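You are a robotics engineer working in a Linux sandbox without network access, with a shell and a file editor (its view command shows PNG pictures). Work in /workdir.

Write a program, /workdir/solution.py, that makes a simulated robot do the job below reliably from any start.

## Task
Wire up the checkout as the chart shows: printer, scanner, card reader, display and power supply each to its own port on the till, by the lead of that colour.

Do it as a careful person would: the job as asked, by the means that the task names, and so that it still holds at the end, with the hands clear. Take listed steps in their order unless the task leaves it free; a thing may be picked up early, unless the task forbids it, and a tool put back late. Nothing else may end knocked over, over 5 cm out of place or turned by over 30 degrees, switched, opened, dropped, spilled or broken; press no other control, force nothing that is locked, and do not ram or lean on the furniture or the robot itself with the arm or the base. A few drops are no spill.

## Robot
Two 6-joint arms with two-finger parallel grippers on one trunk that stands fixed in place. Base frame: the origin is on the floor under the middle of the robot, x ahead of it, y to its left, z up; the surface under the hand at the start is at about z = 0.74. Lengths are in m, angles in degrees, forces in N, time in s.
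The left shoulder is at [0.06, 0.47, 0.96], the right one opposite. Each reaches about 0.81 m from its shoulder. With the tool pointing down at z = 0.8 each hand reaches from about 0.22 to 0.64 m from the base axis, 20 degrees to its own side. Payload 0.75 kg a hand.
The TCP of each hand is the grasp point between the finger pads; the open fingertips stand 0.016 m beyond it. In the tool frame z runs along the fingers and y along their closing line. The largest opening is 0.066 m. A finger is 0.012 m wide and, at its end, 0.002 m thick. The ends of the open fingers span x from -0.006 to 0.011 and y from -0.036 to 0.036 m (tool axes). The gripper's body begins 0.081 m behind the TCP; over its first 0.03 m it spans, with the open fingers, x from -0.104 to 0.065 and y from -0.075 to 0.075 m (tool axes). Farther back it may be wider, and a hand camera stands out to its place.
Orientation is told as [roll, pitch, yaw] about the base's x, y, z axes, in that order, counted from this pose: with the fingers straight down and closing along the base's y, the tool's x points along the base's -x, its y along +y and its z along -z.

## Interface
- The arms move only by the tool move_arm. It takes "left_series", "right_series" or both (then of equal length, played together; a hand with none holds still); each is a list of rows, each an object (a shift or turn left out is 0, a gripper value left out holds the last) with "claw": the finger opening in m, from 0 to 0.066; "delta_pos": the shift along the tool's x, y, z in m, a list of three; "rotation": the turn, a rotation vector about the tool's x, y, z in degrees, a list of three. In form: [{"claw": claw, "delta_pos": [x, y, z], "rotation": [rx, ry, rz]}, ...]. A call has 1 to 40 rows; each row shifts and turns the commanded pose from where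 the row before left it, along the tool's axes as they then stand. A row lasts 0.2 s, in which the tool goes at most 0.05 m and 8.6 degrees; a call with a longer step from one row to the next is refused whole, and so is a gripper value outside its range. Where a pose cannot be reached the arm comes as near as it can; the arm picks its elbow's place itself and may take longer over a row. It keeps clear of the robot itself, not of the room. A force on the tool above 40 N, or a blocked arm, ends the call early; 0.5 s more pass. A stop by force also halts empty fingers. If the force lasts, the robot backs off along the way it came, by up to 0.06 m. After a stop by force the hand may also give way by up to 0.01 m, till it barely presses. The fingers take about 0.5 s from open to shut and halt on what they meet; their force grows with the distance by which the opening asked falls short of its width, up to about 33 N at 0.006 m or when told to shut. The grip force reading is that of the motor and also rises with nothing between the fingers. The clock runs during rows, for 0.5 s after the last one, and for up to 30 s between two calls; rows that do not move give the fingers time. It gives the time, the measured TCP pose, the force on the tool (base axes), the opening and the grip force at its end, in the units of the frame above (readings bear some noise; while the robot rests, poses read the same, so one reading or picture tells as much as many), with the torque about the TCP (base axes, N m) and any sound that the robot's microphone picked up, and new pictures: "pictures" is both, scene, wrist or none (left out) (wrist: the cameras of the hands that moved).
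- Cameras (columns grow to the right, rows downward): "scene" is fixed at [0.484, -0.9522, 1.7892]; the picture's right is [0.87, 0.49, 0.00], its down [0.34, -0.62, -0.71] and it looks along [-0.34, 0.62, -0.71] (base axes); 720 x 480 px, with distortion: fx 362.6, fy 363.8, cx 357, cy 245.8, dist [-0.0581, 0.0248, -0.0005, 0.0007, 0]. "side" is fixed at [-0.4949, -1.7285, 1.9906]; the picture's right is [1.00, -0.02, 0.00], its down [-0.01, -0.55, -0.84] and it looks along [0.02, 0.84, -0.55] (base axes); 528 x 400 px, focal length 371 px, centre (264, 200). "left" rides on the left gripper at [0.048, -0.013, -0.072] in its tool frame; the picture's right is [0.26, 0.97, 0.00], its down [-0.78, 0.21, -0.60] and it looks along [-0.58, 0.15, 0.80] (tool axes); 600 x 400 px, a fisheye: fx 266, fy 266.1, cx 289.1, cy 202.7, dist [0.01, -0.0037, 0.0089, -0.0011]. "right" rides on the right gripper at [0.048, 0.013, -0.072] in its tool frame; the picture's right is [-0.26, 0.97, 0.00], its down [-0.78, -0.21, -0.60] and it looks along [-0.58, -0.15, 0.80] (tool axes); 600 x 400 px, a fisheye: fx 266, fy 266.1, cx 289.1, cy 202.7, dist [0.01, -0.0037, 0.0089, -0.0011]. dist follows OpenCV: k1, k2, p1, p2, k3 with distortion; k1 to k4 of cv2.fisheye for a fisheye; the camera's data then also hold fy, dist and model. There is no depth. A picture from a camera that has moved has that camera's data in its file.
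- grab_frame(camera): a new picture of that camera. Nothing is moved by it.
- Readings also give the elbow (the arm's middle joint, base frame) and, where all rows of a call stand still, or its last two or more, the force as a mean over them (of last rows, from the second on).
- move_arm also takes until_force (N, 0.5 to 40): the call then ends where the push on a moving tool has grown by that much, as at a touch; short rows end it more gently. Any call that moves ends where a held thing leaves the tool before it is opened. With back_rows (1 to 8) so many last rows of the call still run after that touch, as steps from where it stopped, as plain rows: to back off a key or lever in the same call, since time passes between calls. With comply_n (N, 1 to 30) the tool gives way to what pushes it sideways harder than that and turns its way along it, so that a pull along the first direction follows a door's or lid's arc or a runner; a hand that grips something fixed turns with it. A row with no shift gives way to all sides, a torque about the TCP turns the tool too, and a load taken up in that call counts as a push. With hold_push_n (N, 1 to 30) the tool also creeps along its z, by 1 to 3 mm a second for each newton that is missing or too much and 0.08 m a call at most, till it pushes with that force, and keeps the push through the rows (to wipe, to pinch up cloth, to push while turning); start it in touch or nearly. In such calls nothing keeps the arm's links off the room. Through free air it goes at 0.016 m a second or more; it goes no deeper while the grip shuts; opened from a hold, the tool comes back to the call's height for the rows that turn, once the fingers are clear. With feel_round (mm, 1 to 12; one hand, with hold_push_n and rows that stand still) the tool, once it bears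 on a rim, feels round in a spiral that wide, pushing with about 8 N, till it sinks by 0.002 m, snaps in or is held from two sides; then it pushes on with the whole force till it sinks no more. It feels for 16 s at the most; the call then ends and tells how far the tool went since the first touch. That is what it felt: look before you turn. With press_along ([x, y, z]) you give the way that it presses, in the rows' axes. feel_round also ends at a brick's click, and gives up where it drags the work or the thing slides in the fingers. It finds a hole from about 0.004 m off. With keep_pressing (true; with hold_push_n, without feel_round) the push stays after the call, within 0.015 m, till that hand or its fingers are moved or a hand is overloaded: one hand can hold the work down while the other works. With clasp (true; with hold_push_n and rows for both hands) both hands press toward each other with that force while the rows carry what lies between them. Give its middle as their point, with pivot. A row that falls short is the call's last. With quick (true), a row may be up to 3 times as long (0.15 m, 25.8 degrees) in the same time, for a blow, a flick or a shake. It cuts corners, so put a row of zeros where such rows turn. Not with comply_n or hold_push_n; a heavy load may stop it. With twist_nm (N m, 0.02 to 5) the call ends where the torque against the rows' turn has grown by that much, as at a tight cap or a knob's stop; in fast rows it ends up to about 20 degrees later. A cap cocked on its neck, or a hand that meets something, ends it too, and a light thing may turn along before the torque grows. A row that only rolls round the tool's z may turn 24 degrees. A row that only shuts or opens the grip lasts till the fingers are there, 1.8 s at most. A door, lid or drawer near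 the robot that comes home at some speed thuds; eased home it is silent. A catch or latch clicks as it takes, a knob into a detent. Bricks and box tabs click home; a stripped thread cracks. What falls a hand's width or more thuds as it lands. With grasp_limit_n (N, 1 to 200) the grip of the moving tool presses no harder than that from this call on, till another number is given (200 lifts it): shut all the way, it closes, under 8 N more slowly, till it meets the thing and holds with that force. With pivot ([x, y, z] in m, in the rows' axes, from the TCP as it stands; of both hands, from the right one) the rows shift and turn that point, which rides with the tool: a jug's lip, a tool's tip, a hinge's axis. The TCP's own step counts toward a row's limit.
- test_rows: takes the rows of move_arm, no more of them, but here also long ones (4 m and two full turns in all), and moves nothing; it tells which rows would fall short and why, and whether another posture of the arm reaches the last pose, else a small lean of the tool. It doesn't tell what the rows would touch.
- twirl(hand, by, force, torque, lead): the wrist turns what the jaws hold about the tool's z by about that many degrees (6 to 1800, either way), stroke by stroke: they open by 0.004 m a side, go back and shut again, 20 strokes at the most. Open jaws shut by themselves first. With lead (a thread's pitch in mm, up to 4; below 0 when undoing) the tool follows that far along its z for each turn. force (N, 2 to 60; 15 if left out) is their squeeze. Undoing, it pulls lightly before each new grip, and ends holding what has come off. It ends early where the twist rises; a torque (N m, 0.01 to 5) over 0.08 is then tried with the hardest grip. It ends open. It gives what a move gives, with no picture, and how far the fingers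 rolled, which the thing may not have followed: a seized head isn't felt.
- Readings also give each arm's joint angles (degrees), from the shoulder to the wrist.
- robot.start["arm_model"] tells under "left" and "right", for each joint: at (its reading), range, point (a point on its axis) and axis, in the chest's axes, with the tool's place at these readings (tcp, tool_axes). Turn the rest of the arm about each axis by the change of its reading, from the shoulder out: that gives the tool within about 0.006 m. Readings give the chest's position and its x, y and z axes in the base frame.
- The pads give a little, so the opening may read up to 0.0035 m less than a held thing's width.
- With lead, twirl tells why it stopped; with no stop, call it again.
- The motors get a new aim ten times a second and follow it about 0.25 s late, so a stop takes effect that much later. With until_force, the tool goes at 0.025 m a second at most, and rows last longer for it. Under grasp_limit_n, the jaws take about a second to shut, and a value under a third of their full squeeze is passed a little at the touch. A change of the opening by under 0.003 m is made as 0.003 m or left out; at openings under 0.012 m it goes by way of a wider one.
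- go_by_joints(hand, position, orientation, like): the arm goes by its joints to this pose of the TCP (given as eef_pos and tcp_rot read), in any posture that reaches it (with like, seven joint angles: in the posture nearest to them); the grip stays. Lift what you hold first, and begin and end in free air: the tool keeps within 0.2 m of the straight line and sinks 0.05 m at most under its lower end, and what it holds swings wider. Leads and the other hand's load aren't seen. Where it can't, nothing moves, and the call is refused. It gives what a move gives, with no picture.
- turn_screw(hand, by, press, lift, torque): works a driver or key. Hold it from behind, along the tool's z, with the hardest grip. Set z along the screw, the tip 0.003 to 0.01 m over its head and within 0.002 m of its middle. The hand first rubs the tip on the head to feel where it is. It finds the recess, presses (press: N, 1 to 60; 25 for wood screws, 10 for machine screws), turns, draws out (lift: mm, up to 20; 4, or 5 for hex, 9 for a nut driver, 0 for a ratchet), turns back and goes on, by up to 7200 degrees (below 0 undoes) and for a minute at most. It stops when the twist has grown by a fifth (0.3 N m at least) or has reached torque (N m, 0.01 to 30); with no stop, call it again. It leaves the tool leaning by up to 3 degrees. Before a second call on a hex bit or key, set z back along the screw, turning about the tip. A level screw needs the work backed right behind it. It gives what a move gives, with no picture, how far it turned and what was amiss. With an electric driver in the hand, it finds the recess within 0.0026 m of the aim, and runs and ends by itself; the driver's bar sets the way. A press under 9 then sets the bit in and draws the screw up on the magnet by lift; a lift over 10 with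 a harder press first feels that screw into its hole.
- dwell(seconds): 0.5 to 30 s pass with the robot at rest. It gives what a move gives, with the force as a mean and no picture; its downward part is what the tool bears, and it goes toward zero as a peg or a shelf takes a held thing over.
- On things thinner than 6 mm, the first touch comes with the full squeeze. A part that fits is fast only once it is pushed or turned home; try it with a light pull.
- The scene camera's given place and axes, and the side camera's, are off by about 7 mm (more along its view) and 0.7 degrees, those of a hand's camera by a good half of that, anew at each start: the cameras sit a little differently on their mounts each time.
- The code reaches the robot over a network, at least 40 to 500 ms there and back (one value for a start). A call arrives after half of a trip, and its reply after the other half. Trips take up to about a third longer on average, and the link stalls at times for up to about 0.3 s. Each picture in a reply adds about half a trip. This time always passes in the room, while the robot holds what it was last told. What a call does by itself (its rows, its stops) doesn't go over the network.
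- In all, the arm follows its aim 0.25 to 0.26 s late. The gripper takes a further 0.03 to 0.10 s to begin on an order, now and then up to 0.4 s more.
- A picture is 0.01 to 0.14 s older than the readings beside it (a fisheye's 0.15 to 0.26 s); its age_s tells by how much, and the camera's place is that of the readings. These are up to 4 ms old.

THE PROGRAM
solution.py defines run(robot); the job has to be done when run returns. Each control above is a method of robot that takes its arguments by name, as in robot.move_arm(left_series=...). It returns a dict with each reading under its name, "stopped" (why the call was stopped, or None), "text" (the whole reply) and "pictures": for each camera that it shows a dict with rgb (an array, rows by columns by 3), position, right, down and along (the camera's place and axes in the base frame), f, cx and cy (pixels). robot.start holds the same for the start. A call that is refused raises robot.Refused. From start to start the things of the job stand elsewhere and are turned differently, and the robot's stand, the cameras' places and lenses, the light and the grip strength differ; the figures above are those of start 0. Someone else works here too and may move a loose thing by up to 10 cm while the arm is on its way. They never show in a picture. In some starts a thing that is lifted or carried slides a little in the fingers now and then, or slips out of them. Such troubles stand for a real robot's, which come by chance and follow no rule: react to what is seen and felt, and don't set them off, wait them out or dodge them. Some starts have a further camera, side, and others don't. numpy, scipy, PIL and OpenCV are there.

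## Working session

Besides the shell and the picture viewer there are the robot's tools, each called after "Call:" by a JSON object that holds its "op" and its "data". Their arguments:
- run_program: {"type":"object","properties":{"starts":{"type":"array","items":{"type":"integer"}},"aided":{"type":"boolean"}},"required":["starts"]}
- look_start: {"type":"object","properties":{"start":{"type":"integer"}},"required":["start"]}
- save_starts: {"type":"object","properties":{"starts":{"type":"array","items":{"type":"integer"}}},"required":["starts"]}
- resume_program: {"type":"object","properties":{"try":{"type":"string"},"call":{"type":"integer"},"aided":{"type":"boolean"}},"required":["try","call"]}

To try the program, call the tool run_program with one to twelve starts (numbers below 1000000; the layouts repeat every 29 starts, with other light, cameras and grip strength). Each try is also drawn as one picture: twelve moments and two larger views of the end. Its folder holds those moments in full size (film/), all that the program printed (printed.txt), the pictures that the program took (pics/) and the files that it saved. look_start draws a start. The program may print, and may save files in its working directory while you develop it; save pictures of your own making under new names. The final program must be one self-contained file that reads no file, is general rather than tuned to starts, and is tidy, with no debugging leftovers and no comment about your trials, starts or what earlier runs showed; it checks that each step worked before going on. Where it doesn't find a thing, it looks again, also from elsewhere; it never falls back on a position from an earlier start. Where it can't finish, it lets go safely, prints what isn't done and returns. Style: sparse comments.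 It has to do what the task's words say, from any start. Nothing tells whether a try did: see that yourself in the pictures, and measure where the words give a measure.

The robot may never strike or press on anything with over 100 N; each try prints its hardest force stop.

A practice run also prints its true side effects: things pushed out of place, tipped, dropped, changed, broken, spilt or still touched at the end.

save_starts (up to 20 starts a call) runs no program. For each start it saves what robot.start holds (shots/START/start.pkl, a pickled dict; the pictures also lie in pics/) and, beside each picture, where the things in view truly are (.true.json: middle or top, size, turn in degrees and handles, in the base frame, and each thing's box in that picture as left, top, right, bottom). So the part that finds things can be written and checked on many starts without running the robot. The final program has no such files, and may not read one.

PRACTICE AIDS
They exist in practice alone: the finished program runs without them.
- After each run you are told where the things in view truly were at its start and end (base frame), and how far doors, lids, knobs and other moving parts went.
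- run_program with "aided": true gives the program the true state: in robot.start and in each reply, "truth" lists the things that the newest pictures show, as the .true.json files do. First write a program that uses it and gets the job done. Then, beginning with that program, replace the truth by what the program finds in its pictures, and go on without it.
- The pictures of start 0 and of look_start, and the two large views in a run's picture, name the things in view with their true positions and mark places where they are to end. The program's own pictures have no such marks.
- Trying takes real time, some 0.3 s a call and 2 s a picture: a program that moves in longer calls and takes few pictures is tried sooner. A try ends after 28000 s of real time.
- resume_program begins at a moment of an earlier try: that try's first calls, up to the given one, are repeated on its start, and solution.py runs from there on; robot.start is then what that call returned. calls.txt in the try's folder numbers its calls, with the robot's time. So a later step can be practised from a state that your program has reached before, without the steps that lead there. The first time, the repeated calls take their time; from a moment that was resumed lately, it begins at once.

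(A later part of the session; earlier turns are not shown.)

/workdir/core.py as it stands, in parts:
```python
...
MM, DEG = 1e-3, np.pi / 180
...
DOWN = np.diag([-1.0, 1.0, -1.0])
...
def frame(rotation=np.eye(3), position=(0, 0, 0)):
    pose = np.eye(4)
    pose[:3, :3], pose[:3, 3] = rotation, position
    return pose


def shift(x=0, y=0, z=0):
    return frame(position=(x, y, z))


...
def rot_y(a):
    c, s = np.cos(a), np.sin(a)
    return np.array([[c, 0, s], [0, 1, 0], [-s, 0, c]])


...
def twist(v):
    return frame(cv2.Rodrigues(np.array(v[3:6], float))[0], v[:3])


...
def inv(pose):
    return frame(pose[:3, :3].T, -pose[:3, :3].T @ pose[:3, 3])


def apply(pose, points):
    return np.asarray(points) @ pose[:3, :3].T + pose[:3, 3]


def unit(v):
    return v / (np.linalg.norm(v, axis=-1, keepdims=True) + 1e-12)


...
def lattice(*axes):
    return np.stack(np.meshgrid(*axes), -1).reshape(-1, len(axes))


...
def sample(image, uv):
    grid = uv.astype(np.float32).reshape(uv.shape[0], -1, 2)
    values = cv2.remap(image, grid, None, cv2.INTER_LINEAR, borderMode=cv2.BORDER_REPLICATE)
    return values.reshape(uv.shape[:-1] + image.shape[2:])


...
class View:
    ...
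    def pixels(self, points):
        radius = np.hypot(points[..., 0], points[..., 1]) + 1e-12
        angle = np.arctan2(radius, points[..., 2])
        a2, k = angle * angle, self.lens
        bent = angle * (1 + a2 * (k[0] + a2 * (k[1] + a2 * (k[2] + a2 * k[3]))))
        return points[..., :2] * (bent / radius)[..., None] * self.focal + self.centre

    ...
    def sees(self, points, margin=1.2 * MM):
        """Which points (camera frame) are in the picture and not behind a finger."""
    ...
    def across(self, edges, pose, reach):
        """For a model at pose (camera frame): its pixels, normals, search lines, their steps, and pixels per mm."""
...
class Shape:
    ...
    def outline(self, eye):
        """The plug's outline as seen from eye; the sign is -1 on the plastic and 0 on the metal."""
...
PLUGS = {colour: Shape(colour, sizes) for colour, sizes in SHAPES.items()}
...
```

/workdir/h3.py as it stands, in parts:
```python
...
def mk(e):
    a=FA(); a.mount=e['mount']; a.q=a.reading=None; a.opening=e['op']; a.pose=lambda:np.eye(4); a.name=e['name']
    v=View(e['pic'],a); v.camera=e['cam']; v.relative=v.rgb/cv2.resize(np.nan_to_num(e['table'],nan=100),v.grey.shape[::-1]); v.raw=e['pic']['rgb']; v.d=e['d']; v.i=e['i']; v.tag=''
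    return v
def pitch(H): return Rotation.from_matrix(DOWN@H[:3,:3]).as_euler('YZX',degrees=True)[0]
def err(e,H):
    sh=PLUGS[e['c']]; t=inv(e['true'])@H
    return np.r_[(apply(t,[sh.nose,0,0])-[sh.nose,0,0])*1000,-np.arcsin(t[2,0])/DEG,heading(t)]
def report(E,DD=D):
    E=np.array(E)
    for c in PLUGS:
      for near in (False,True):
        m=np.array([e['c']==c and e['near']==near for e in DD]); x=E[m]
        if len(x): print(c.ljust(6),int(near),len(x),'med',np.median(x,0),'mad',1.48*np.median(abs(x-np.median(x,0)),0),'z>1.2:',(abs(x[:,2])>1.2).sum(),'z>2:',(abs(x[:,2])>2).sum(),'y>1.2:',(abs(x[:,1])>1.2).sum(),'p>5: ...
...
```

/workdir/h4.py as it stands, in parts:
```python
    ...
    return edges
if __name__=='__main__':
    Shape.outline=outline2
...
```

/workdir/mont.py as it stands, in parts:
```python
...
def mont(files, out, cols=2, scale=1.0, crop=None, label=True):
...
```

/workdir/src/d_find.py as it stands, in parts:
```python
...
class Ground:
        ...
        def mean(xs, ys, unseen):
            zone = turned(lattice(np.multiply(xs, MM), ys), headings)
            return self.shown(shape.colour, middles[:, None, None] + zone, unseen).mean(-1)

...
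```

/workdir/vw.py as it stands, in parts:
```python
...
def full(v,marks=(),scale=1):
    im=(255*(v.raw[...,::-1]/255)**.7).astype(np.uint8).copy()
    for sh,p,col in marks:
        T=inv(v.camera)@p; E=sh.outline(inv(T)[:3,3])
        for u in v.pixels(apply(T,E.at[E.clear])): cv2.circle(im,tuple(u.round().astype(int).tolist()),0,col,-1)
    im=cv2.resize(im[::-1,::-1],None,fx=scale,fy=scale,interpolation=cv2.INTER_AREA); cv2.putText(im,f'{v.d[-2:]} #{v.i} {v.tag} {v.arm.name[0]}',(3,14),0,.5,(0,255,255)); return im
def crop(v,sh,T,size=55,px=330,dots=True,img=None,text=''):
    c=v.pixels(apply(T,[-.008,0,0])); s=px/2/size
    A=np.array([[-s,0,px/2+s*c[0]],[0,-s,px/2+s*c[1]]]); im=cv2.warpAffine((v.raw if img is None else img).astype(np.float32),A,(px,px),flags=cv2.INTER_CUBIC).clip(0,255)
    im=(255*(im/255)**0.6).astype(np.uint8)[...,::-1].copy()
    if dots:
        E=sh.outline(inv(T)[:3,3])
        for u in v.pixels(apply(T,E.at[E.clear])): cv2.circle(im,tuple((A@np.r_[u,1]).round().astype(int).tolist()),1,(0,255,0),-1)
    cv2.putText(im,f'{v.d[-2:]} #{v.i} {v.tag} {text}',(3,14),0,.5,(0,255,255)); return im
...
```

View /workdir/v/a.png

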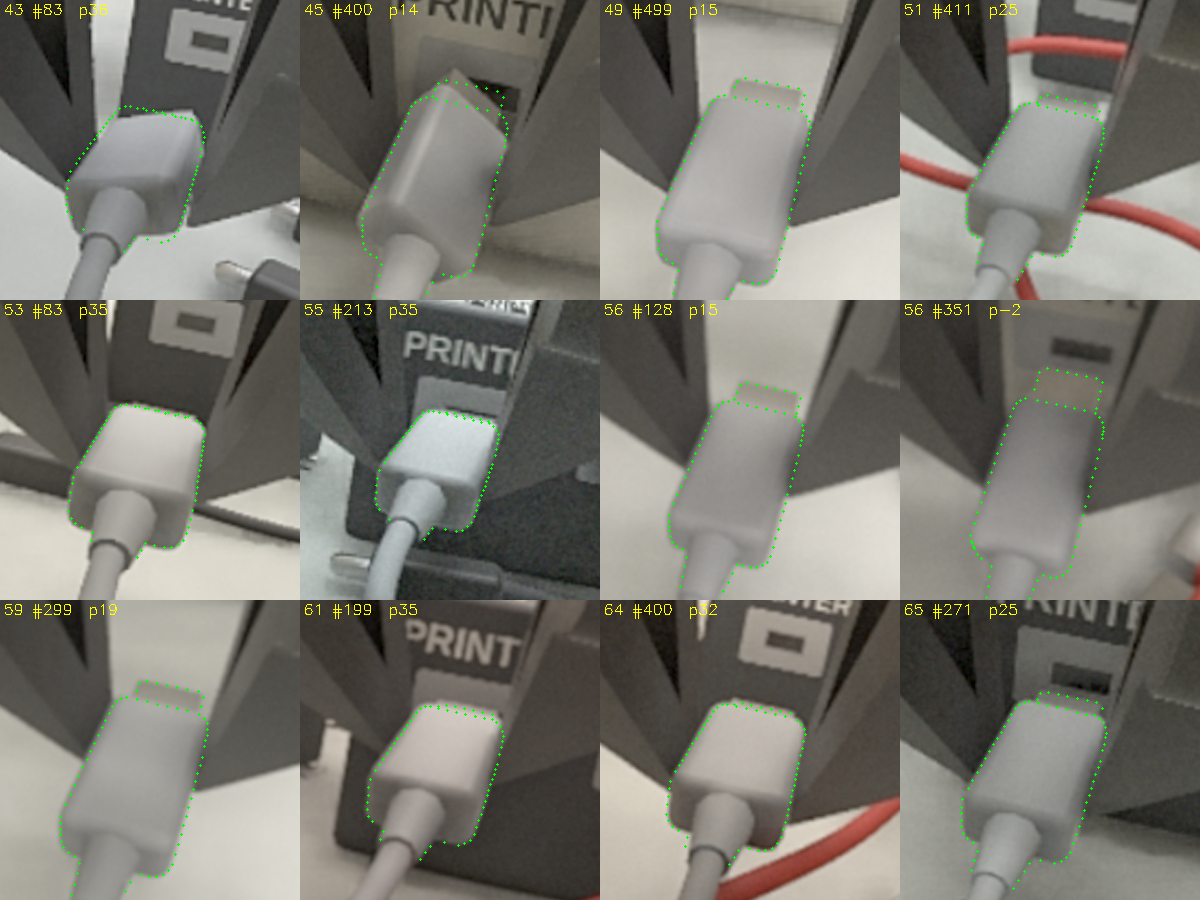

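```bash
cd /workdir; cat > h5.py <<'E'
from h4 import *
import time
Shape.outline=outline2
def good(e):
    sh=PLUGS[e['c']]; return 2*sh.half_width-1.7*MM<e['op']<2*sh.half_width-.4*MM and abs(e['true'][1,0])<.05
DD=[e for e in D if good(e)]
def ridges(view,floor=1.5,win=7,bins=12):
    """For each of several directions: how much each pixel is the crest of an edge that faces that way."""
    gx,gy=(cv2.Sobel(view.rgb,-1,*o)/8 for o in((1,0),(0,1)))
    size=np.sqrt((gx**2+gy**2).mean(2))
    near=cv2.dilate(size,cv2.getStructuringElement(cv2.MORPH_ELLIPSE,(win,win)))+floor
    return np.stack([(gx*gx).mean(2),(gx*gy).mean(2),(gy*gy).mean(2)],-1)/near[...,None]**2
def volume(e,v,R,centre,P=dict(),pitches=np.arange(-12,12.1,2),along=np.arange(-6,6.1,1),across=np.arange(-4,4.1,.33)):
    sh=PLUGS[e['c']]; mount=e['mount']; mid=apply(centre,sh.centre)*[1,0,1]; p0=pitch(centre)
    ray=unit((mid-mount[:3,3])*[1,0,1]); side=np.cross([0,1,0],ray)
    shifts=(lattice(across,along)@[side,ray])*MM
    out=[]
    for dp in pitches:
        H=frame(DOWN@rot_y((p0+dp)*DEG),mid)@shift(sh.length/2); T=inv(mount)@H
        E=sh.outline(inv(T)[:3,3]); use=E.clear&v.sees(apply(T,E.at),0)
        _,n,*_=v.across(E,T,1); n=n[use]
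        uv=v.pixels(apply(T,E.at[use])+(shifts@mount[:3,:3])[:,None])
        r=np.sum(sample(R,uv)*np.c_[n[:,0]**2,2*n[:,0]*n[:,1],n[:,1]**2],-1)
        out.append((H,shifts,r,E.part[use],E.at[use],E.out[use]))
    return out
def canon(e):
    H=e['true']; return frame(DOWN@rot_y(round(pitch(H))*DEG),apply(H,[-.015,0,0])*[1,0,1])@shift(.015)
def best(vol,f):
    b=(-9,None)
    for H,shifts,r,part,at,out in vol:
        s=f(r,part,at,out); j=s.argmax()
        if s[j]>b[0]: b=s[j],shift(*shifts[j])@H
    return b
if __name__=='__main__':
    print(len(DD)); rng=np.random.default_rng(0)
    F={'mean':lambda r,p,a,o:r.mean(1),'sum':lambda r,p,a,o:(r-.2).sum(1),'sq':lambda r,p,a,o:(r**2).mean(1)}
    E={k:[] for k in F}; t0=time.time(); S=DD[::2]
    for e in S:
        v=mk(e); c=shift(*rng.uniform(-1,1,3)*MM)@canon(e); vol=volume(e,v,ridges(v),c)
        for k,f in F.items(): E[k].append(err(e,best(vol,f)[1]))
    print(time.time()-t0); print('old'); report([err(e,e['old']) for e in S],S)
    for k in F: print(k); report(E[k],S)
E
sed -i 's/for near in (False,True):/for near in NEARS:/; s/^def report/NEARS=(False,True)\ndef report/' h3.py; python h5.py
```

```text
604
21.07208228111267
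old
grey   0 36 med [ 3.1  0.6 -1.4  0.8  0.8] mad [3.6 0.8 1.8 4.3 0.9] z>1.2: 23 z>2: 17 y>1.2: 10 p>5: 16
grey   1 27 med [ 1.8  0.7 -1.4  0.9  0.6] mad [1.8 0.9 1.3 2.1 0.8] z>1.2: 15 z>2: 11 y>1.2: 10 p>5: 8
red    0 59 med [ 0.7  0.5 -0.1  0.1 -0. ] mad [0.7 0.3 0.7 0.8 0.2] z>1.2: 12 z>2: 6 y>1.2: 0 p>5: 9
red    1 25 med [ 1.   0.2  0.2 -0.2 -0.1] mad [1.3 0.3 0.8 1.8 0.3] z>1.2: 3 z>2: 1 y>1.2: 1 p>5: 2
blue   0 38 med [ 0.7  0.1 -0.4  0.1 -0. ] mad [1.  0.5 0.5 1.3 0.1] z>1.2: 5 z>2: 2 y>1.2: 2 p>5: 3
blue   1 28 med [-0.4  0.4 -0.6  2.  -0. ] mad [0.7 0.8 0.7 1.7 1.2] z>1.2: 5 z>2: 4 y>1.2: 4 p>5: 3
yellow 0 39 med [-0.1  0.3  0.3  0.3 -0.1] mad [0.9 0.4 0.5 1.2 0.2] z>1.2: 4 z>2: 1 y>1.2: 0 p>5: 0
yellow 1 8 med [ 0.7  0.2  0.   0.2 -0.1] mad [0.3 0.4 0.3 0.6 0.3] z>1.2: 0 z>2: 0 y>1.2: 0 p>5: 0
black  0 24 med [ 0.4  0.3  0.6 -1.4  0. ] mad [0.7 0.4 1.2 2.7 0.1] z>1.2: 9 z>2: 8 y>1.2: 5 p>5: 8
black  1 18 med [ 1.4 -0.1 -0.  -1.2  0. ] mad [1.1 0.6 0.9 2.1 0.5] z>1.2: 5 z>2: 1 y>1.2: 0 p>5: 3
mean
grey   0 36 med [-0.6  0.   0.6  0.2  0. ] mad [0.6 0.5 0.5 0.8 0.5] z>1.2: 8 z>2: 5 y>1.2: 3 p>5: 6
grey   1 27 med [-0.2 -0.1  0.5  0.1 -0.3] mad [0.5 0.6 0.3 0.5 0.6] z>1.2: 3 z>2: 2 y>1.2: 0 p>5: 3
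red    0 59 med [ 0.2  0.1  0.2  0.1 -0.4] mad [0.6 0.2 0.5 0.5 0.4] z>1.2: 1 z>2: 0 y>1.2: 0 p>5: 1
red    1 25 med [ 0.1 -0.3  0.4 -0.  -0.7] mad [0.4 0.3 0.5 0.5 0.4] z>1.2: 2 z>2: 0 y>1.2: 0 p>5: 0
blue   0 38 med [-0.2  0.2 -0.   1.6 -0. ] mad [0.5 0.4 0.5 1.4 0.4] z>1.2: 3 z>2: 0 y>1.2: 0 p>5: 0
blue   1 28 med [-0.3  0.3 -0.4  1.7 -0.2] mad [0.4 0.4 0.5 0.8 0.6] z>1.2: 4 z>2: 3 y>1.2: 0 p>5: 2
yellow 0 39 med [ 0.4  0.3 -0.3  0.2  0.1] mad [0.6 0.2 0.7 0.8 0.3] z>1.2: 2 z>2: 2 y>1.2: 0 p>5: 0
yellow 1 8 med [ 0.3  0.1  0.1  0.3 -0.2] mad [0.6 0.3 0.3 1.  0.5] z>1.2: 0 z>2: 0 y>1.2: 1 p>5: 0
black  0 24 med [ 0.   0.3  0.4  0.2 -0.1] mad [0.6 0.3 0.4 0.4 0.3] z>1.2: 3 z>2: 3 y>1.2: 0 p>5: 0
black  1 18 med [ 0.2  0.2  0.3 -0.   0. ] mad [0.6 0.5 0.4 0.3 0.5] z>1.2: 2 z>2: 1 y>1.2: 0 p>5: 0
sum
grey   0 36 med [-0.6  0.   0.6  0.2  0. ] mad [0.6 0.5 0.5 0.7 0.5] z>1.2: 7 z>2: 4 y>1.2: 3 p>5: 5
grey   1 27 med [-0.2 -0.1  0.5  0.1 -0.3] mad [0.5 0.6 0.4 0.5 0.6] z>1.2: 4 z>2: 0 y>1.2: 0 p>5: 3
red    0 59 med [ 0.2  0.1  0.2  0.1 -0.4] mad [0.6 0.2 0.5 0.5 0.4] z>1.2: 2 z>2: 1 y>1.2: 0 p>5: 0
red    1 25 med [ 0.1 -0.3  0.4 -0.  -0.7] mad [0.4 0.3 0.4 0.6 0.4] z>1.2: 2 z>2: 0 y>1.2: 0 p>5: 0
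blue   0 38 med [-0.2  0.2 -0.   0.4 -0. ] mad [0.6 0.4 0.5 1.3 0.4] z>1.2: 5 z>2: 0 y>1.2: 0 p>5: 0
blue   1 28 med [-0.3  0.3 -0.3  1.5 -0.2] mad [0.4 0.4 0.6 1.6 0.6] z>1.2: 3 z>2: 3 y>1.2: 0 p>5: 2
yellow 0 39 med [ 0.4  0.3 -0.1  0.2  0.1] mad [0.6 0.3 0.5 0.7 0.3] z>1.2: 1 z>2: 1 y>1.2: 0 p>5: 0
yellow 1 8 med [ 0.3  0.1  0.2  0.2 -0.2] mad [0.6 0.3 0.2 0.5 0.5] z>1.2: 0 z>2: 0 y>1.2: 1 p>5: 0
black  0 24 med [-0.   0.3  0.4  0.2 -0.1] mad [0.6 0.3 0.4 0.4 0.3] z>1.2: 3 z>2: 3 y>1.2: 0 p>5: 0
black  1 18 med [ 0.2  0.2  0.3 -0.   0. ] mad [0.5 0.5 0.4 0.2 0.5] z>1.2: 2 z>2: 2 y>1.2: 0 p>5: 0
sq
grey   0 36 med [-0.7  0.1  0.6  0.2  0. ] mad [0.7 0.5 0.6 0.8 0.5] z>1.2: 9 z>2: 3 y>1.2: 3 p>5: 6
grey   1 27 med [-0.3 -0.1  0.5  0.1 -0.3] mad [0.5 0.6 0.3 0.5 0.6] z>1.2: 3 z>2: 1 y>1.2: 0 p>5: 3
red    0 59 med [ 0.3  0.1  0.2  0.1 -0.4] mad [0.6 0.2 0.6 0.5 0.4] z>1.2: 3 z>2: 1 y>1.2: 0 p>5: 2
red    1 25 med [ 0.1 -0.3  0.4 -0.2 -0.7] mad [0.4 0.3 0.5 0.8 0.4] z>1.2: 4 z>2: 0 y>1.2: 0 p>5: 0
blue   0 38 med [-0.1  0.2 -0.1  0.4 -0. ] mad [0.6 0.4 0.5 1.1 0.4] z>1.2: 4 z>2: 0 y>1.2: 0 p>5: 0
blue   1 28 med [-0.2  0.3 -0.4  1.6 -0.2] mad [0.5 0.4 0.6 1.5 0.6] z>1.2: 4 z>2: 3 y>1.2: 0 p>5: 2
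yellow 0 39 med [ 0.4  0.3 -0.3  0.2  0.1] mad [0.6 0.3 0.6 0.8 0.3] z>1.2: 3 z>2: 2 y>1.2: 0 p>5: 0
yellow 1 8 med [ 0.5  0.1  0.2  0.3 -0.2] mad [0.4 0.3 0.6 1.  0.5] z>1.2: 0 z>2: 0 y>1.2: 1 p>5: 0
black  0 24 med [ 0.   0.3  0.2  0.4 -0.1] mad [0.6 0.3 0.4 1.2 0.3] z>1.2: 3 z>2: 3 y>1.2: 0 p>5: 0
black  1 18 med [0.3 0.2 0.1 0.1 0. ] mad [0.6 0.5 0.8 2.3 0.5] z>1.2: 5 z>2: 5 y>1.2: 0 p>5: 1
```

```bash
cd /workdir; cat > h6.py <<'E'
from h5 import *
rng=np.random.default_rng(0); ims=[]; E=[]
for e in DD:
    v=mk(e); c=shift(*rng.uniform(-2,2,3)*MM)@canon(e)@frame(rot_y(rng.uniform(-3,3)*DEG)); vol=volume(e,v,ridges(v),c,pitches=np.arange(-20,20.1,2),along=np.arange(-8,8.1,1),across=np.arange(-6,6.1,.33))
    s,H=best(vol,lambda r,p,a,o:(r-.2).sum(1)); x=err(e,H); E.append(x)
    if abs(x[2])>1.5:
        im=crop(v,PLUGS[e['c']],inv(e['mount'])@H,72,200,text=f'{int(e["near"])}'); cv2.putText(im,f's{s:.0f} {x[[0,2,3]]}',(3,194),0,.45,(0,255,255)); ims.append(im)
report(E,DD); print(len(ims)); mont(ims[:42],'v/a.png',7)
E
python h6.py
```

```text
grey   0 61 med [-0.4 -0.   0.6  0.2 -0.2] mad [0.7 0.5 0.6 1.3 0.6] z>1.2: 8 z>2: 6 y>1.2: 3 p>5: 6
grey   1 66 med [-0.2 -0.   0.5 -0.1 -0.1] mad [0.8 0.6 0.5 1.3 0.7] z>1.2: 12 z>2: 7 y>1.2: 3 p>5: 10
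red    0 81 med [ 0.4 -0.   0.1 -0.  -0.5] mad [0.5 0.3 0.6 1.  0.4] z>1.2: 3 z>2: 1 y>1.2: 0 p>5: 0
red    1 85 med [ 0.2  0.   0.3 -0.  -0.5] mad [0.5 0.4 0.4 1.  0.5] z>1.2: 4 z>2: 0 y>1.2: 0 p>5: 0
blue   0 65 med [-0.2  0.3 -0.1  1.1 -0.1] mad [0.5 0.4 0.5 1.1 0.5] z>1.2: 6 z>2: 2 y>1.2: 0 p>5: 2
blue   1 67 med [-0.3  0.3  0.   1.3 -0.1] mad [0.4 0.4 0.8 1.3 0.5] z>1.2: 8 z>2: 3 y>1.2: 1 p>5: 4
yellow 0 47 med [ 0.4  0.3 -0.2  0.8  0. ] mad [0.5 0.3 0.3 0.8 0.4] z>1.2: 2 z>2: 0 y>1.2: 1 p>5: 0
yellow 1 47 med [ 0.4  0.3 -0.2  0.8  0. ] mad [0.5 0.3 0.4 0.8 0.4] z>1.2: 1 z>2: 0 y>1.2: 1 p>5: 0
black  0 42 med [ 0.1  0.3  0.3  0.2 -0.1] mad [0.7 0.4 0.5 1.4 0.4] z>1.2: 4 z>2: 3 y>1.2: 0 p>5: 1
black  1 43 med [ 0.3  0.3  0.1  0.8 -0.1] mad [0.7 0.4 0.8 1.1 0.4] z>1.2: 12 z>2: 8 y>1.2: 0 p>5: 4
42
```

View /workdir/v/a.png

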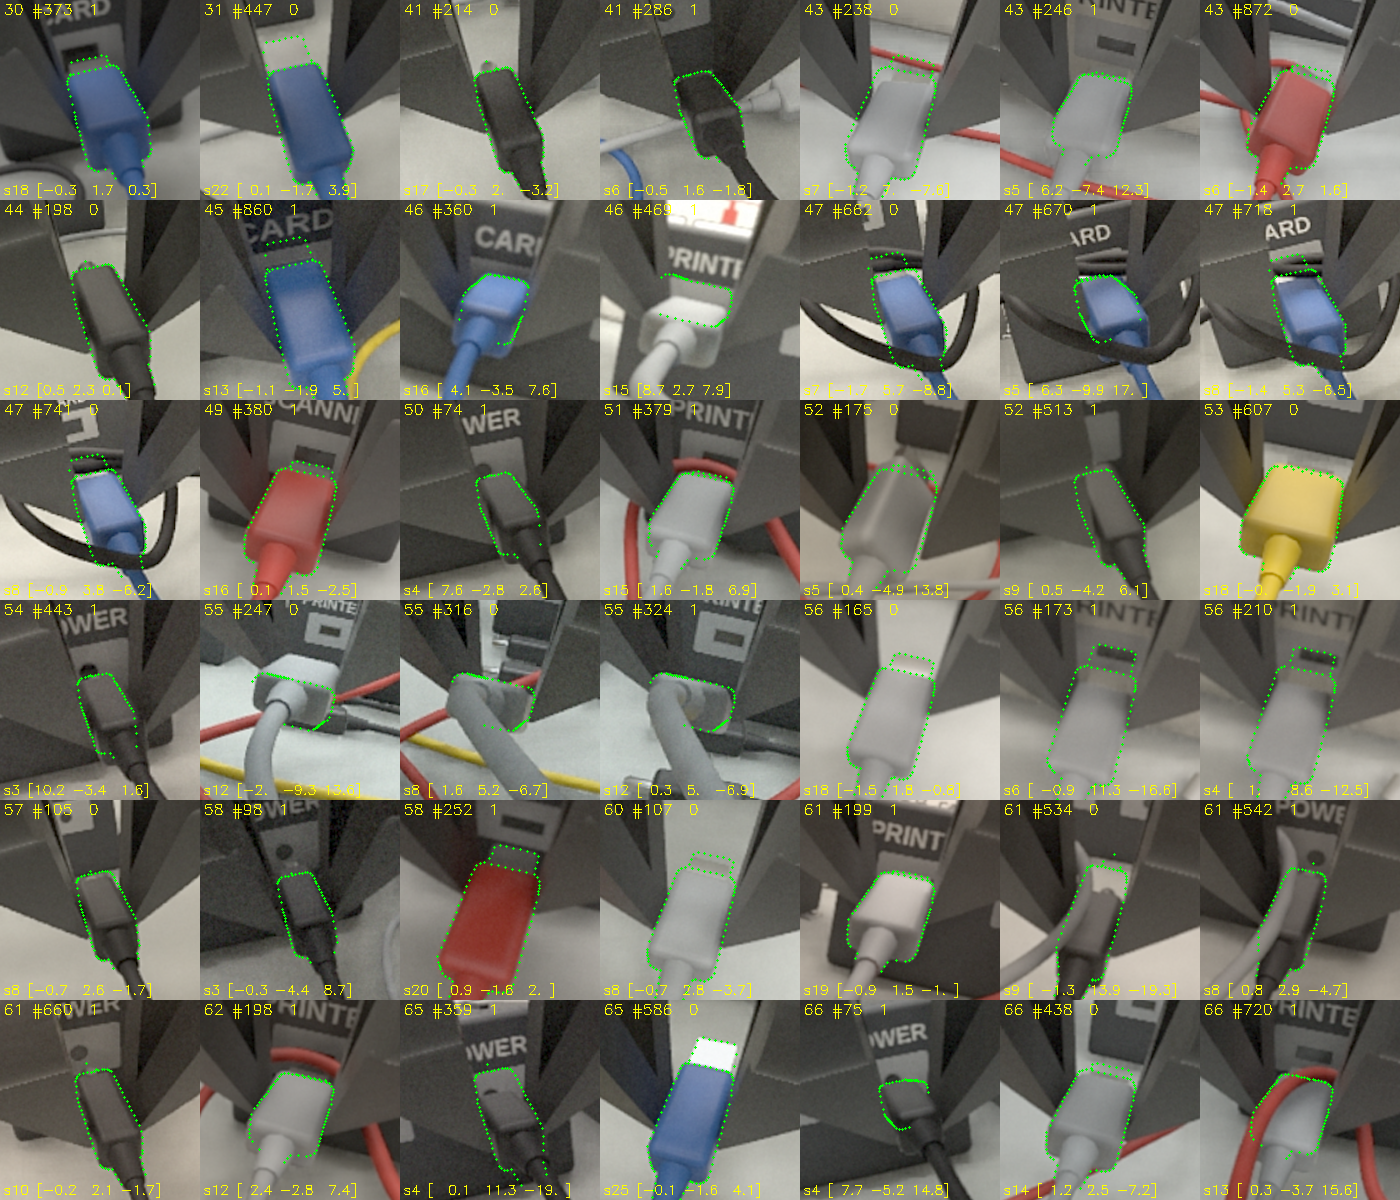

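```bash
cd /workdir; cat > h7.py <<'E'
from h5 import *
from multiprocessing import Pool
DD=[e for e in DD if -5<pitch(e['true'])<46]
def fit(v,sh,mount,prior,floor=1.5,win=7,off=.2,w=1.5,T=.5,pw=1,nose=1):
    R=ridges(v,floor,win); mid=apply(prior,sh.centre)*[1,0,1]; p0=pitch(prior)
    ray=unit((mid-mount[:3,3])*[1,0,1]); side=np.cross([0,1,0],ray)
    shifts=(lattice(np.arange(-6,6.1,.33),np.arange(-8,8.1))@[side,ray])*MM; S=[]; X=[]
    for dp in np.arange(-20,20.1,2):
        H=frame(DOWN@rot_y((p0+dp)*DEG),mid)@shift(sh.length/2); Tm=inv(mount)@H
        E=sh.outline(inv(Tm)[:3,3]); use=E.clear&v.sees(apply(Tm,E.at),0)
        n=v.across(E,Tm,1)[1][use]
        uv=v.pixels(apply(Tm,E.at[use])+(shifts@mount[:3,:3])[:,None])
        r=np.sum(sample(R,uv)*np.c_[n[:,0]**2,2*n[:,0]*n[:,1],n[:,1]**2],-1).clip(0,1)**pw
        S.append((r-off)@np.where(E.part[use]==2,nose,1)); X.append(np.c_[shifts,np.full(len(shifts),dp)])
    S=np.concatenate(S); X=np.vstack(X); loc=X[:,:3]@prior[:3,:3]
    S2=S-w*np.log(1+(loc[:,0]/.002)**2+(loc[:,2]/.001)**2+(X[:,3]/3)**2)
    W=np.exp((S2-S2.max())/T); x=W@X/W.sum()
    return frame(DOWN@rot_y((p0+x[3])*DEG),mid+x[:3])@shift(sh.length/2),S[S2.argmax()]
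def run(P):
    rng=np.random.default_rng(0); E=[]; last=None; SS=[]
    for e in DD:
        sh=PLUGS[e['c']]; big=1+2*(rng.random()<.15); nz=rng.normal(size=3)*big
        prior=canon(e)@shift(-.015)@twist([nz[0]*1.3*MM,0,nz[1]*.9*MM,0,nz[2]*2.5*DEG,0])@shift(.015)
        if e['near'] and last is not None and last[0]['true'] is e['true']: prior=last[1]
        H,s=fit(mk(e),sh,e['mount'],prior,**P); last=e,H; E.append(err(e,H)); SS.append(s)
    return np.array(E),np.array(SS)
if __name__=='__main__':
    Ps=eval(sys.argv[1]); near=np.array([e['near'] for e in DD]); C=np.array([e['c'] for e in DD])
    with Pool(2) as p:
        for P,(E,S) in zip(Ps,p.imap(run,Ps)):
            print(P,' | '.join(f"{c[:3]} "+' '.join(f"{np.median(z):.1f}/{np.sqrt(np.mean(np.minimum((z-np.median(z))**2,4))):.2f}/{(abs(z-np.median(z))>1.3).sum()}" for z in (E[(C==c)&~near,2],E[(C==c)&near,2])) for c in PLUGS),flush=True)
E
OMP_NUM_THREADS=1 python h7.py "[{},dict(w=3),dict(floor=3),dict(floor=.7),dict(win=5),dict(win=11),dict(pw=.6,off=.3),dict(T=1.2),dict(nose=2),dict(off=.1)]"
```

```text
{} gre 0.4/0.55/2 0.5/0.59/4 | red 0.1/0.54/3 0.3/0.46/2 | blu -0.0/0.69/5 -0.0/0.59/3 | yel -0.2/0.61/3 -0.1/0.42/0 | bla 0.3/0.63/4 0.3/0.47/2
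{'w': 3} gre 0.4/0.62/4 0.4/0.57/3 | red 0.1/0.56/4 0.2/0.50/3 | blu -0.1/0.69/4 -0.0/0.55/1 | yel -0.2/0.63/4 -0.1/0.45/0 | bla 0.3/0.66/3 0.3/0.54/2
{'floor': 3} gre 0.4/0.55/2 0.5/0.59/4 | red 0.1/0.54/3 0.3/0.45/2 | blu -0.0/0.72/5 -0.1/0.60/2 | yel -0.2/0.60/2 -0.1/0.42/0 | bla 0.3/0.63/3 0.3/0.49/1
{'floor': 0.7} gre 0.4/0.56/2 0.5/0.61/4 | red 0.1/0.55/3 0.3/0.51/3 | blu -0.0/0.67/4 -0.1/0.59/3 | yel -0.2/0.59/3 -0.1/0.42/0 | bla 0.3/0.63/4 0.3/0.53/3
{'win': 5} gre 0.5/0.55/2 0.5/0.61/4 | red 0.1/0.52/3 0.3/0.44/1 | blu -0.0/0.60/2 -0.1/0.56/2 | yel -0.2/0.64/3 -0.1/0.46/0 | bla 0.3/0.55/3 0.3/0.42/1
{'win': 11} gre 0.4/0.56/2 0.4/0.63/5 | red 0.1/0.60/5 0.3/0.46/2 | blu -0.1/0.77/7 -0.1/0.71/5 | yel -0.2/0.60/3 -0.1/0.43/0 | bla 0.2/0.67/5 0.3/0.54/2
{'pw': 0.6, 'off': 0.3} gre 0.4/0.54/2 0.5/0.61/5 | red 0.1/0.50/2 0.3/0.46/1 | blu -0.0/0.67/4 -0.0/0.57/1 | yel -0.2/0.58/2 -0.1/0.42/0 | bla 0.4/0.58/2 0.3/0.42/0
{'T': 1.2} gre 0.5/0.59/4 0.4/0.63/6 | red 0.2/0.57/4 0.3/0.49/3 | blu -0.1/0.74/6 -0.1/0.64/4 | yel -0.2/0.65/3 -0.1/0.43/0 | bla 0.3/0.73/5 0.3/0.67/3
{'nose': 2} gre 0.4/0.58/2 0.4/0.76/7 | red 0.1/0.61/6 0.4/0.54/3 | blu -0.1/0.78/7 -0.0/0.70/5 | yel -0.2/0.68/4 -0.1/0.54/3 | bla 0.3/0.59/3 0.3/0.42/1
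{'off': 0.1} gre 0.4/0.55/2 0.5/0.59/4 | red 0.1/0.54/3 0.3/0.45/1 | blu -0.0/0.72/5 -0.0/0.53/2 | yel -0.1/0.59/2 -0.1/0.43/0 | bla 0.3/0.65/3 0.3/0.51/2
```

```bash
cd /workdir; OMP_NUM_THREADS=1 python h7.py "[dict(win=5,pw=.5,off=.3,floor=2,T=.3),dict(win=5,pw=.5,off=.3,floor=2,T=.3,nose=.6),dict(win=3,pw=1,off=.3,floor=1.5,T=.3),dict(win=5,pw=.75,off=.2,floor=1,T=.3,w=2)]"
```

```text
{'win': 5, 'pw': 0.5, 'off': 0.3, 'floor': 2, 'T': 0.3} gre 0.4/0.55/2 0.5/0.61/4 | red 0.1/0.49/3 0.3/0.45/1 | blu -0.0/0.62/2 -0.0/0.51/0 | yel -0.2/0.59/2 -0.1/0.43/0 | bla 0.4/0.50/1 0.4/0.44/1
{'win': 5, 'pw': 0.5, 'off': 0.3, 'floor': 2, 'T': 0.3, 'nose': 0.6} gre 0.5/0.57/3 0.5/0.58/4 | red 0.1/0.50/3 0.3/0.43/1 | blu -0.0/0.60/2 -0.0/0.52/0 | yel -0.2/0.62/2 -0.1/0.45/0 | bla 0.4/0.51/1 0.3/0.44/1
{'win': 3, 'pw': 1, 'off': 0.3, 'floor': 1.5, 'T': 0.3} gre 0.4/0.55/2 0.5/0.64/4 | red 0.1/0.53/3 0.3/0.45/1 | blu -0.0/0.57/2 -0.0/0.56/1 | yel -0.2/0.55/1 -0.1/0.42/0 | bla 0.2/0.51/2 0.2/0.40/1
{'win': 5, 'pw': 0.75, 'off': 0.2, 'floor': 1, 'T': 0.3, 'w': 2} gre 0.4/0.54/2 0.5/0.62/4 | red 0.1/0.52/3 0.3/0.45/1 | blu -0.0/0.59/2 0.0/0.52/0 | yel -0.2/0.63/3 -0.1/0.55/2 | bla 0.3/0.57/2 0.2/0.53/2
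```

```bash
cd /workdir; python tr.py v runs/016_start6[0-6]
```

```text
===== runs/016_start60 [491.8  43.8 738.7] [0] 
#54 rel0 r-25,-0 -0.1 (-59,-359,-70)->[-142.3  -88.7]-30 >r-25,1 -0.2 (-59,-360,-72) 
#71 0 l-10,0,a-5 0.1 (-154,-116,-67) >l-10,13 0.2 (-154,-116,-68r13) o-17.1 grip 
#92 0 l-10,0,a-5 0.3 (-159,-119,-71) >l-10,11,a-5 -0.2 (-160,-119,-72r11) force x#133 shifted 
#171 0 l-10,0 0.7 (-168,-96,-108) >l-10,13,a-5 0.6 (-169,-98,-109r13) x#221 OK 
#254 rel2 l-25,3 -0.3 (-123,346,52r86)->[-102.3    1.3]-30 >l-25,-2 -0.3 (-126,348,54r-85) o-7.9 
#280 rel2 l-25,-0,T,a8 -0.4 (-65,31,-162)->[-120.    79.3]90 moved 
#305 rel2 l-25,1,a8 -0.7 (-33,47,10r-89)->[-57.3 -34.6]-60 moved 
#331 2 l-10,0,a5 0.4 (-70,36,-157) >r-25,-31,T,a8 -0.6 (-70,33,-164r73) REL o-13.9 grip 
#357 tug2 l-12,0 1.3 (-34,45,-19)->[-120.    89.1]-90 o1.5 grip 
#390 rel2 l-25,0,a8 -0.4 (-40,75,31)->[-115.4   32.7]30 moved 
#399 rel6 l-25,-13,a-8 -0.3 (-11,130,65)->[-149.2   -5.3]30 >l-25,-15,a-8 -0.3 (-11,131,65) 
#418 6 r-30,0 0.9 (-122,77,78) >r-30,0 0.9 (-121,81,77) x#466 x#509 OK 
#544 rel9 l-25,1 -0.1 (-87,128,90)->[-122.3  -31.3]30 >l-25,2 -0.0 (-88,128,90) 
#559 9 r-15,0 0.7 (-66,-4,20) >r-15,25 0.7 (-65,-2,20r25) force 
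#598 9 r-15,0 0.8 (-165,-314,-91) >r-15,5 0.7 (-165,-315,-91r14) force 
#631 9 r-15,0 0.9 (-184,-316,-95) >r-10,5 0.6 (-185,-317,-95r14) force 
#658 tug9 r0,0 1.3 (-172,-279,-116)->[-100.  -214.2]-90 o-2.1 
#673 tug9 r-12,0 1.4 (-136,-203,-9)->[-159.5  -59.2]60 o-4.4 grip 
===== runs/016_start61 [491.6  85.9 736.5] [2] 
#53 1 l-40,-6 0.4 (-46,345,86) >l-40,0 0.1 (-47,343,86) OK 
#100 3 l-25,0 1.0 (-94,278,77) >l-25,0 1.0 (-95,278,77) OK 
#155 rel2 r-12,0 -0.1 (-67,-339,-107)->[-140.  -120.9]-90 >r-25,-0 -0.1 (-67,-342,-108) 
#177 2 l-25,0 1.0 (-169,-120,-123) >l-35,24 0.5 (-171,-122,-122r34) OK 
#237 rel0 r-12,1,T -0.2 (-105,-278,-116)->[-120.  -119.1]90 >r-25,-12,T -0.2 (-106,-278,-114r-12) 
#263 rel0 l-25,-1 -0.4 (-118,-59,-89r89)->[-101.3  417.7]60 >l-10,0,a-5 0.7 (-112,-69,-87) DIR o-8.1 grip 
#279 rel0 l-25,3,a8 -0.5 (-116,-57,-87r-87)->[-97.3 424.6]60 >l-25,3 -0.4 (-116,-63,-87r-80) o-8.1 
#294 0 l-10,0,a-5 0.6 (-74,398,68) >l-15,0 0.8 (-77,397,71) force x#331 inhand 
#348 0 l-15,6 0.7 (-112,355,24) >l-15,6 0.7 (-117,354,22) shifted 
#368 tug0 l0,0 1.5 (-172,309,41)->[-157.9  183.6]60 o-2.1 
#386 7 r-25,0,a-5 0.6 (-151,-152,104) >r-25,0,a5 0.6 (-151,-150,104) OK 
#430 4 l-25,-9 0.7 (-104,-80,46) >l-25,-9 0.7 (-104,-80,46) OK 
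#487 6 l-25,0,a-5 0.1 (-73,117,64) >l-30,0 0.4 (-76,115,67) o-9.9 grip 
#522 6 l-30,0,a5 -0.1 (-81,120,60) >l-25,0 0.4 (-83,119,59) OK 
#575 rel9 l-25,-13 -0.2 (-68,95,83)->[-142.3  -91.3]30 >l-25,1,T,a8 -0.3 (-69,94,82) 
#614 9 r-20,0 0.6 (-67,-102,76) >r-15,-9 0.7 (-66,-102,76) noshow 
#641 9 r-15,-9 0.6 (-54,-104,70) >r-20,-3 0.4 (-54,-104,71) OK 
#679 5 l-30,0 0.9 (-205,112,-96) >l-25,0 0.9 (-205,110,-96) OK 
#723 rel8 l-25,-1 -0.0 (-150,125,55)->[-141.3  -32.3]60 >l-25,2 -0.0 (-151,125,55) 
===== runs/016_start62 [494.7  44.7 738.3] [2] 
#53 1 l-20,0 0.9 (-165,401,105) >l-20,0 0.9 (-167,402,105) force x#92 OK 
#122 3 l-20,0,a5 0.5 (-182,341,100) >l-20,0,a5 0.2 (-183,341,101) OK 
#161 rel2 r-25,1 -0.0 (-76,-350,-61)->[-101.3 -117.7]-60 >r-25,-0 -0.1 (-76,-353,-61) 
#178 2 l-30,-10 0.1 (-75,-130,-10) >l-35,-10 0.4 (-79,-132,-10) OK 
#236 rel0 r-25,1 -0.1 (-132,-285,-77)->[-142.7   -0. ]-0 >r-25,-0 -0.1 (-132,-287,-77) 
#254 0 l-15,0 0.7 (-112,-36,-28) >l-15,6 0.7 (-114,-35,-26) force 
#303 rel0 l-25,-3 -0.4 (-111,343,67r-86)->[-101.3  417.7]60 >l-15,0 0.8 (-111,343,66) DIR OK 
#341 7 r-25,0 1.0 (-170,-35,116) >r-25,0 0.9 (-169,-28,116) x#381 OK 
#425 4 l-10,-9 0.4 (-164,-66,61) >l-15,-9 0.6 (-166,-67,61) OK 
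#490 6 r-35,0,a-5 0.7 (-106,69,88) >r-40,0,a-5 0.5 (-102,73,87) OK 
#549 tug9 l-12,-12,T 0.5 (-56,57,102)->[-160.5  -90.8]-120 o-4.2 grip 
#565 rel9 l0,1 -0.7 (-63,100,96)->[-117.9    3.6]60 >l-25,4,T,a8 -0.7 (-69,94,106) blocked 
#589 9 r-25,-9 0.3 (-110,61,107) >l-25,4,T,a-8 -0.2 (-108,74,110) REL noshow 
#608 tug9 l-12,0,T 1.4 (-86,-12,109)->[-120.   -90.9]-90 o-2.0 
#627 tug9 r-12,0 1.4 (-127,-50,78)->[-100.  -149.1]90 o-2.5 
#646 tug9 r-12,0,T 1.3 (-61,-87,-179)->[-100.  -179.1]90 o-4.4 grip 
#661 5 l-30,-6,a-5 0.3 (-143,198,-72) >l-30,-6,a-5 0.2 (-142,196,-73) blocked 
#680 5 l-20,-10 0.0 (-75,190,-37) >l-20,-10,a5 -0.0 (-74,189,-38) blocked 
#703 rel5 l-12,1 -0.7 (-93,134,-39)->[-119.1   30. ]0 >l-12,-0 -0.8 (-91,134,-40) 
===== runs/016_start63 [494.1  -7.9 736. ] [1] 
#55 6 r-30,-9 0.5 (-80,89,110) >r-30,-9 0.5 (-82,91,111) OK 
#100 9 r-10,0 0.8 (-110,-2,97) >r-10,0 0.8 (-111,-1,97) force 
#129 rel9 r-25,-1 -0.8 (-107,-333,-84)->[-121.3 -357.7]-60 >r-25,-8,a8 -0.8 (-106,-330,-70) 
#145 9 r-10,0 0.8 (-117,-378,-92) >r-10,-18 0.7 (-117,-381,-91r-18) force 
#179 9 r-10,0 0.7 (-110,-335,-80) >r-10,-21 0.2 (-111,-336,-80r-21) force 
#216 tug9 r-12,0 1.3 (-113,-246,-102)->[-140.  -119.1]90 o-2.5 
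#235 tug9 r-12,0 1.6 (-137,-114,68)->[-140.   -29.1]90 o-2.6 
#251 1 l-25,0 1.0 (-45,283,53) >l-25,0 1.0 (-46,283,54) force x#290 force x#334 o-17.2 grip 
#356 1 l-25,0 1.0 (-79,284,50) >l-25,0 1.0 (-80,284,50) OK 
#394 3 l-30,0,a-5 0.7 (-26,195,14) >l-30,0,a-5 0.5 (-27,194,7) OK 
#435 rel0 r-12,0 -0.1 (-89,-336,-101)->[-119.5  -30.8]-60 >r-12,1 -0.2 (-91,-338,-103) 
#456 rel0 r-25,0 -0.2 (-162,-256,-88)->[-182.7   30. ]-0 >r-25,-0 -0.2 (-162,-259,-90) 
#494 rel0 l-25,1 -0.3 (-153,33,23r-89)->[-82.3 268.7]30 >l-25,-0 -0.3 (-151,36,22r-76) o-8.1 
#533 rel0 l-25,-0 -0.3 (-80,230,29r90)->[-82.3 328.7]30 >l-25,1 -0.3 (-81,231,32r-89) o-8.3 
#568 0 l-15,0 0.8 (-91,197,-1) >l-12,-6 -0.4 (-91,195,-1r65) REL o-8.1 
#588 0 l-15,0 0.9 (-60,268,24) >l-25,-6 -0.3 (-62,264,21r66) REL o-8.1 
#611 rel2 l-25,0 -0.3 (-76,332,41r-90)->[-181.3  387.7]60 >l-25,-1 -0.3 (-77,331,40r89) o-8.3 
#643 rel2 l-25,-1 -0.2 (-175,368,68r89)->[-121.3  417.7]60 >l-25,-0 -0.3 (-178,370,73r-83) o-8.3 
#677 rel2 l-25,0 -0.3 (-80,53,-112r-90)->[-162.3   61.3]-30 >l-12,3,a-8 -0.5 (-84,51,-113r86) o-8.1 
===== runs/016_start64 [493.7  -4.3 737.3] [1] 
#55 6 r-25,0 0.7 (-65,80,88) >r-25,-9 0.8 (-65,82,88) OK 
#97 9 r-20,0 0.5 (-33,43,81) >r-20,0 0.5 (-34,45,81) OK 
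#138 1 l-10,0 0.6 (-90,318,115) >l-10,0 0.6 (-92,318,115) OK 
#191 3 l-25,0,a-5 0.6 (-123,299,107) >l-25,0,a-5 0.2 (-125,300,107) OK 
#230 rel0 r-25,0,a-8 -0.3 (-86,-416,-95)->[-125.3  -50.8]-60 >r-25,-3,T,a8 -1.2 (-88,-419,-97) o-17.1 grip 
#248 rel0 r-25,0,a-8 -0.9 (-86,-416,-94)->[-125.3  -50.8]-60 >r-25,-2,T,a8 -1.0 (-87,-419,-95) o-17.1 grip 
#266 rel0 r-25,0 -1.0 (-77,-416,-87)->[-122.3  -28.7]-30 >r-25,-2,T,a8 -1.1 (-79,-419,-89) o-17.1 grip 
#285 rel0 r-25,0,a-8 -1.0 (-73,-415,-84)->[-125.3  -50.8]-60 >r-35,-1,T,a-8 -1.4 (-74,-419,-86) 
#311 tug0 r-12,0 1.3 (-121,-266,-75)->[-199.2   -0.5]-30 
#333 tug0 l-12,0 1.6 (-106,15,-14)->[-199.2   89.5]-30 o0.6 grip 
#351 2 l-25,0 1.0 (-124,-54,-51) >l-25,-17 0.9 (-124,-52,-49r-17) force x#394 force x#434 force x#474 x#516 OK 
#569 7 r-20,0 0.6 (-123,8,53) >r-25,0 0.9 (-123,7,52) OK 
#623 4 r-20,0 0.7 (-225,57,83) >r-20,0 0.7 (-225,58,83) shifted 
#643 4 r-25,0 1.0 (-105,16,55) >r-25,0 0.9 (-104,17,55) OK 
===== runs/016_start65 [490.3  42.6 736.6] [0] 
#56 rel0 r-25,0 -0.1 (-75,-412,-79)->[-121.3  -87.7]-60 >r-25,-0 -0.1 (-74,-413,-80) 
#73 0 l-15,0,a-5 0.5 (-81,-107,-46) >l-15,0,a-5 0.4 (-84,-106,-50) shifted 
#115 0 l-10,0,a-5 0.7 (-178,-69,-68) >l-10,0 0.7 (-178,-68,-69) shifted 
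#152 0 l-15,0,a5 -0.3 (-96,356,29) >l-15,0,a5 0.3 (-101,362,31) shifted 
#174 tug0 l0,0 1.1 (-167,324,24)->[-80.  364.2]90 o-3.0 
#191 tug0 l-12,0 1.4 (-80,355,80)->[-160.   300.9]90 o-2.0 
#212 2 l-25,0 0.9 (-159,376,92) >l-25,0 1.0 (-161,377,92) x#259 x#292 OK 
#339 6 r-40,-9 0.2 (-88,98,95) >r-40,-9 0.2 (-89,98,95) OK 
#395 9 r-30,0 0.1 (-53,49,91) >r-25,-9 0.2 (-53,49,90) force x#435 o-11.6 grip 
#455 9 r-15,0 0.8 (-21,-359,36) >r-15,0 0.6 (-21,-359,36) OK 
#496 rel7 r-12,1 -0.7 (-218,-75,72)->[-119.5  -89.2]60 >l-25,-2,T -0.7 (-219,-74,71) o-15.0 grip 
#516 rel7 r-12,1 -0.7 (-206,-78,67)->[-119.5  -29.2]60 >r-12,-2 -0.7 (-205,-78,67) o-15.0 grip 
#532 7 r-15,0 0.9 (-188,-85,66) >r-15,0 0.6 (-189,-84,65) OK 
#574 4 l-10,0 0.7 (-219,-60,78) >l-10,0 0.6 (-221,-59,78) x#614 x#640 x#664 x#695 x#720 x#741 NOTIN 
#750 4 l-25,0 1.0 (-101,16,51) >l-25,0 1.0 (-101,17,52) OK 
===== runs/016_start66 [494.6  36.8 736.4] [1] 
#55 6 r-40,0,a-5 0.3 (-46,100,53) >r-40,0,a-5 0.3 (-47,100,54) x#96 o-11.6 grip 
#120 6 r-25,0,a5 0.7 (-56,-23,26) >r-25,2,T,a-8 -0.2 (-85,-38,-154) REL high 
#142 6 r-25,0,a5 0.9 (-56,-24,26) >r-25,-7,a5 0.8 (-57,-24,25) OK 
#185 9 r-25,0,a-5 0.1 (-92,94,55) >r-25,0,a-5 0.0 (-93,94,56) OK 
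#225 1 l-25,0 1.0 (-166,374,68) >l-25,0 1.0 (-167,375,68) OK 
#271 3 l-25,0 1.0 (-204,389,69) >l-25,0 1.0 (-204,390,69) OK 
#309 rel0 r-12,0 -0.1 (-45,-290,-89)->[-119.5  -90.8]-60 >r-25,-4 -0.2 (-44,-287,-90) o-17.1 grip 
#326 rel0 r-12,-0 -0.1 (-44,-289,-87)->[-119.5  -90.8]-60 >r-12,3 -0.2 (-44,-287,-88) 
#345 0 l-15,0 0.8 (-184,-78,-107) >l-15,23 0.6 (-186,-77,-107r29) force x#392 OK 
#424 2 l-25,0,a5 0.8 (-93,-116,-82) >l-25,32 0.8 (-96,-117,-82r32) x#467 force x#510 force x#550 x#592 force x#634 force x#670 NOTIN 
#700 2 l-20,0 0.3 (-107,75,-16) >l-20,0,a5 -0.2 (-111,74,-18) OK 
```

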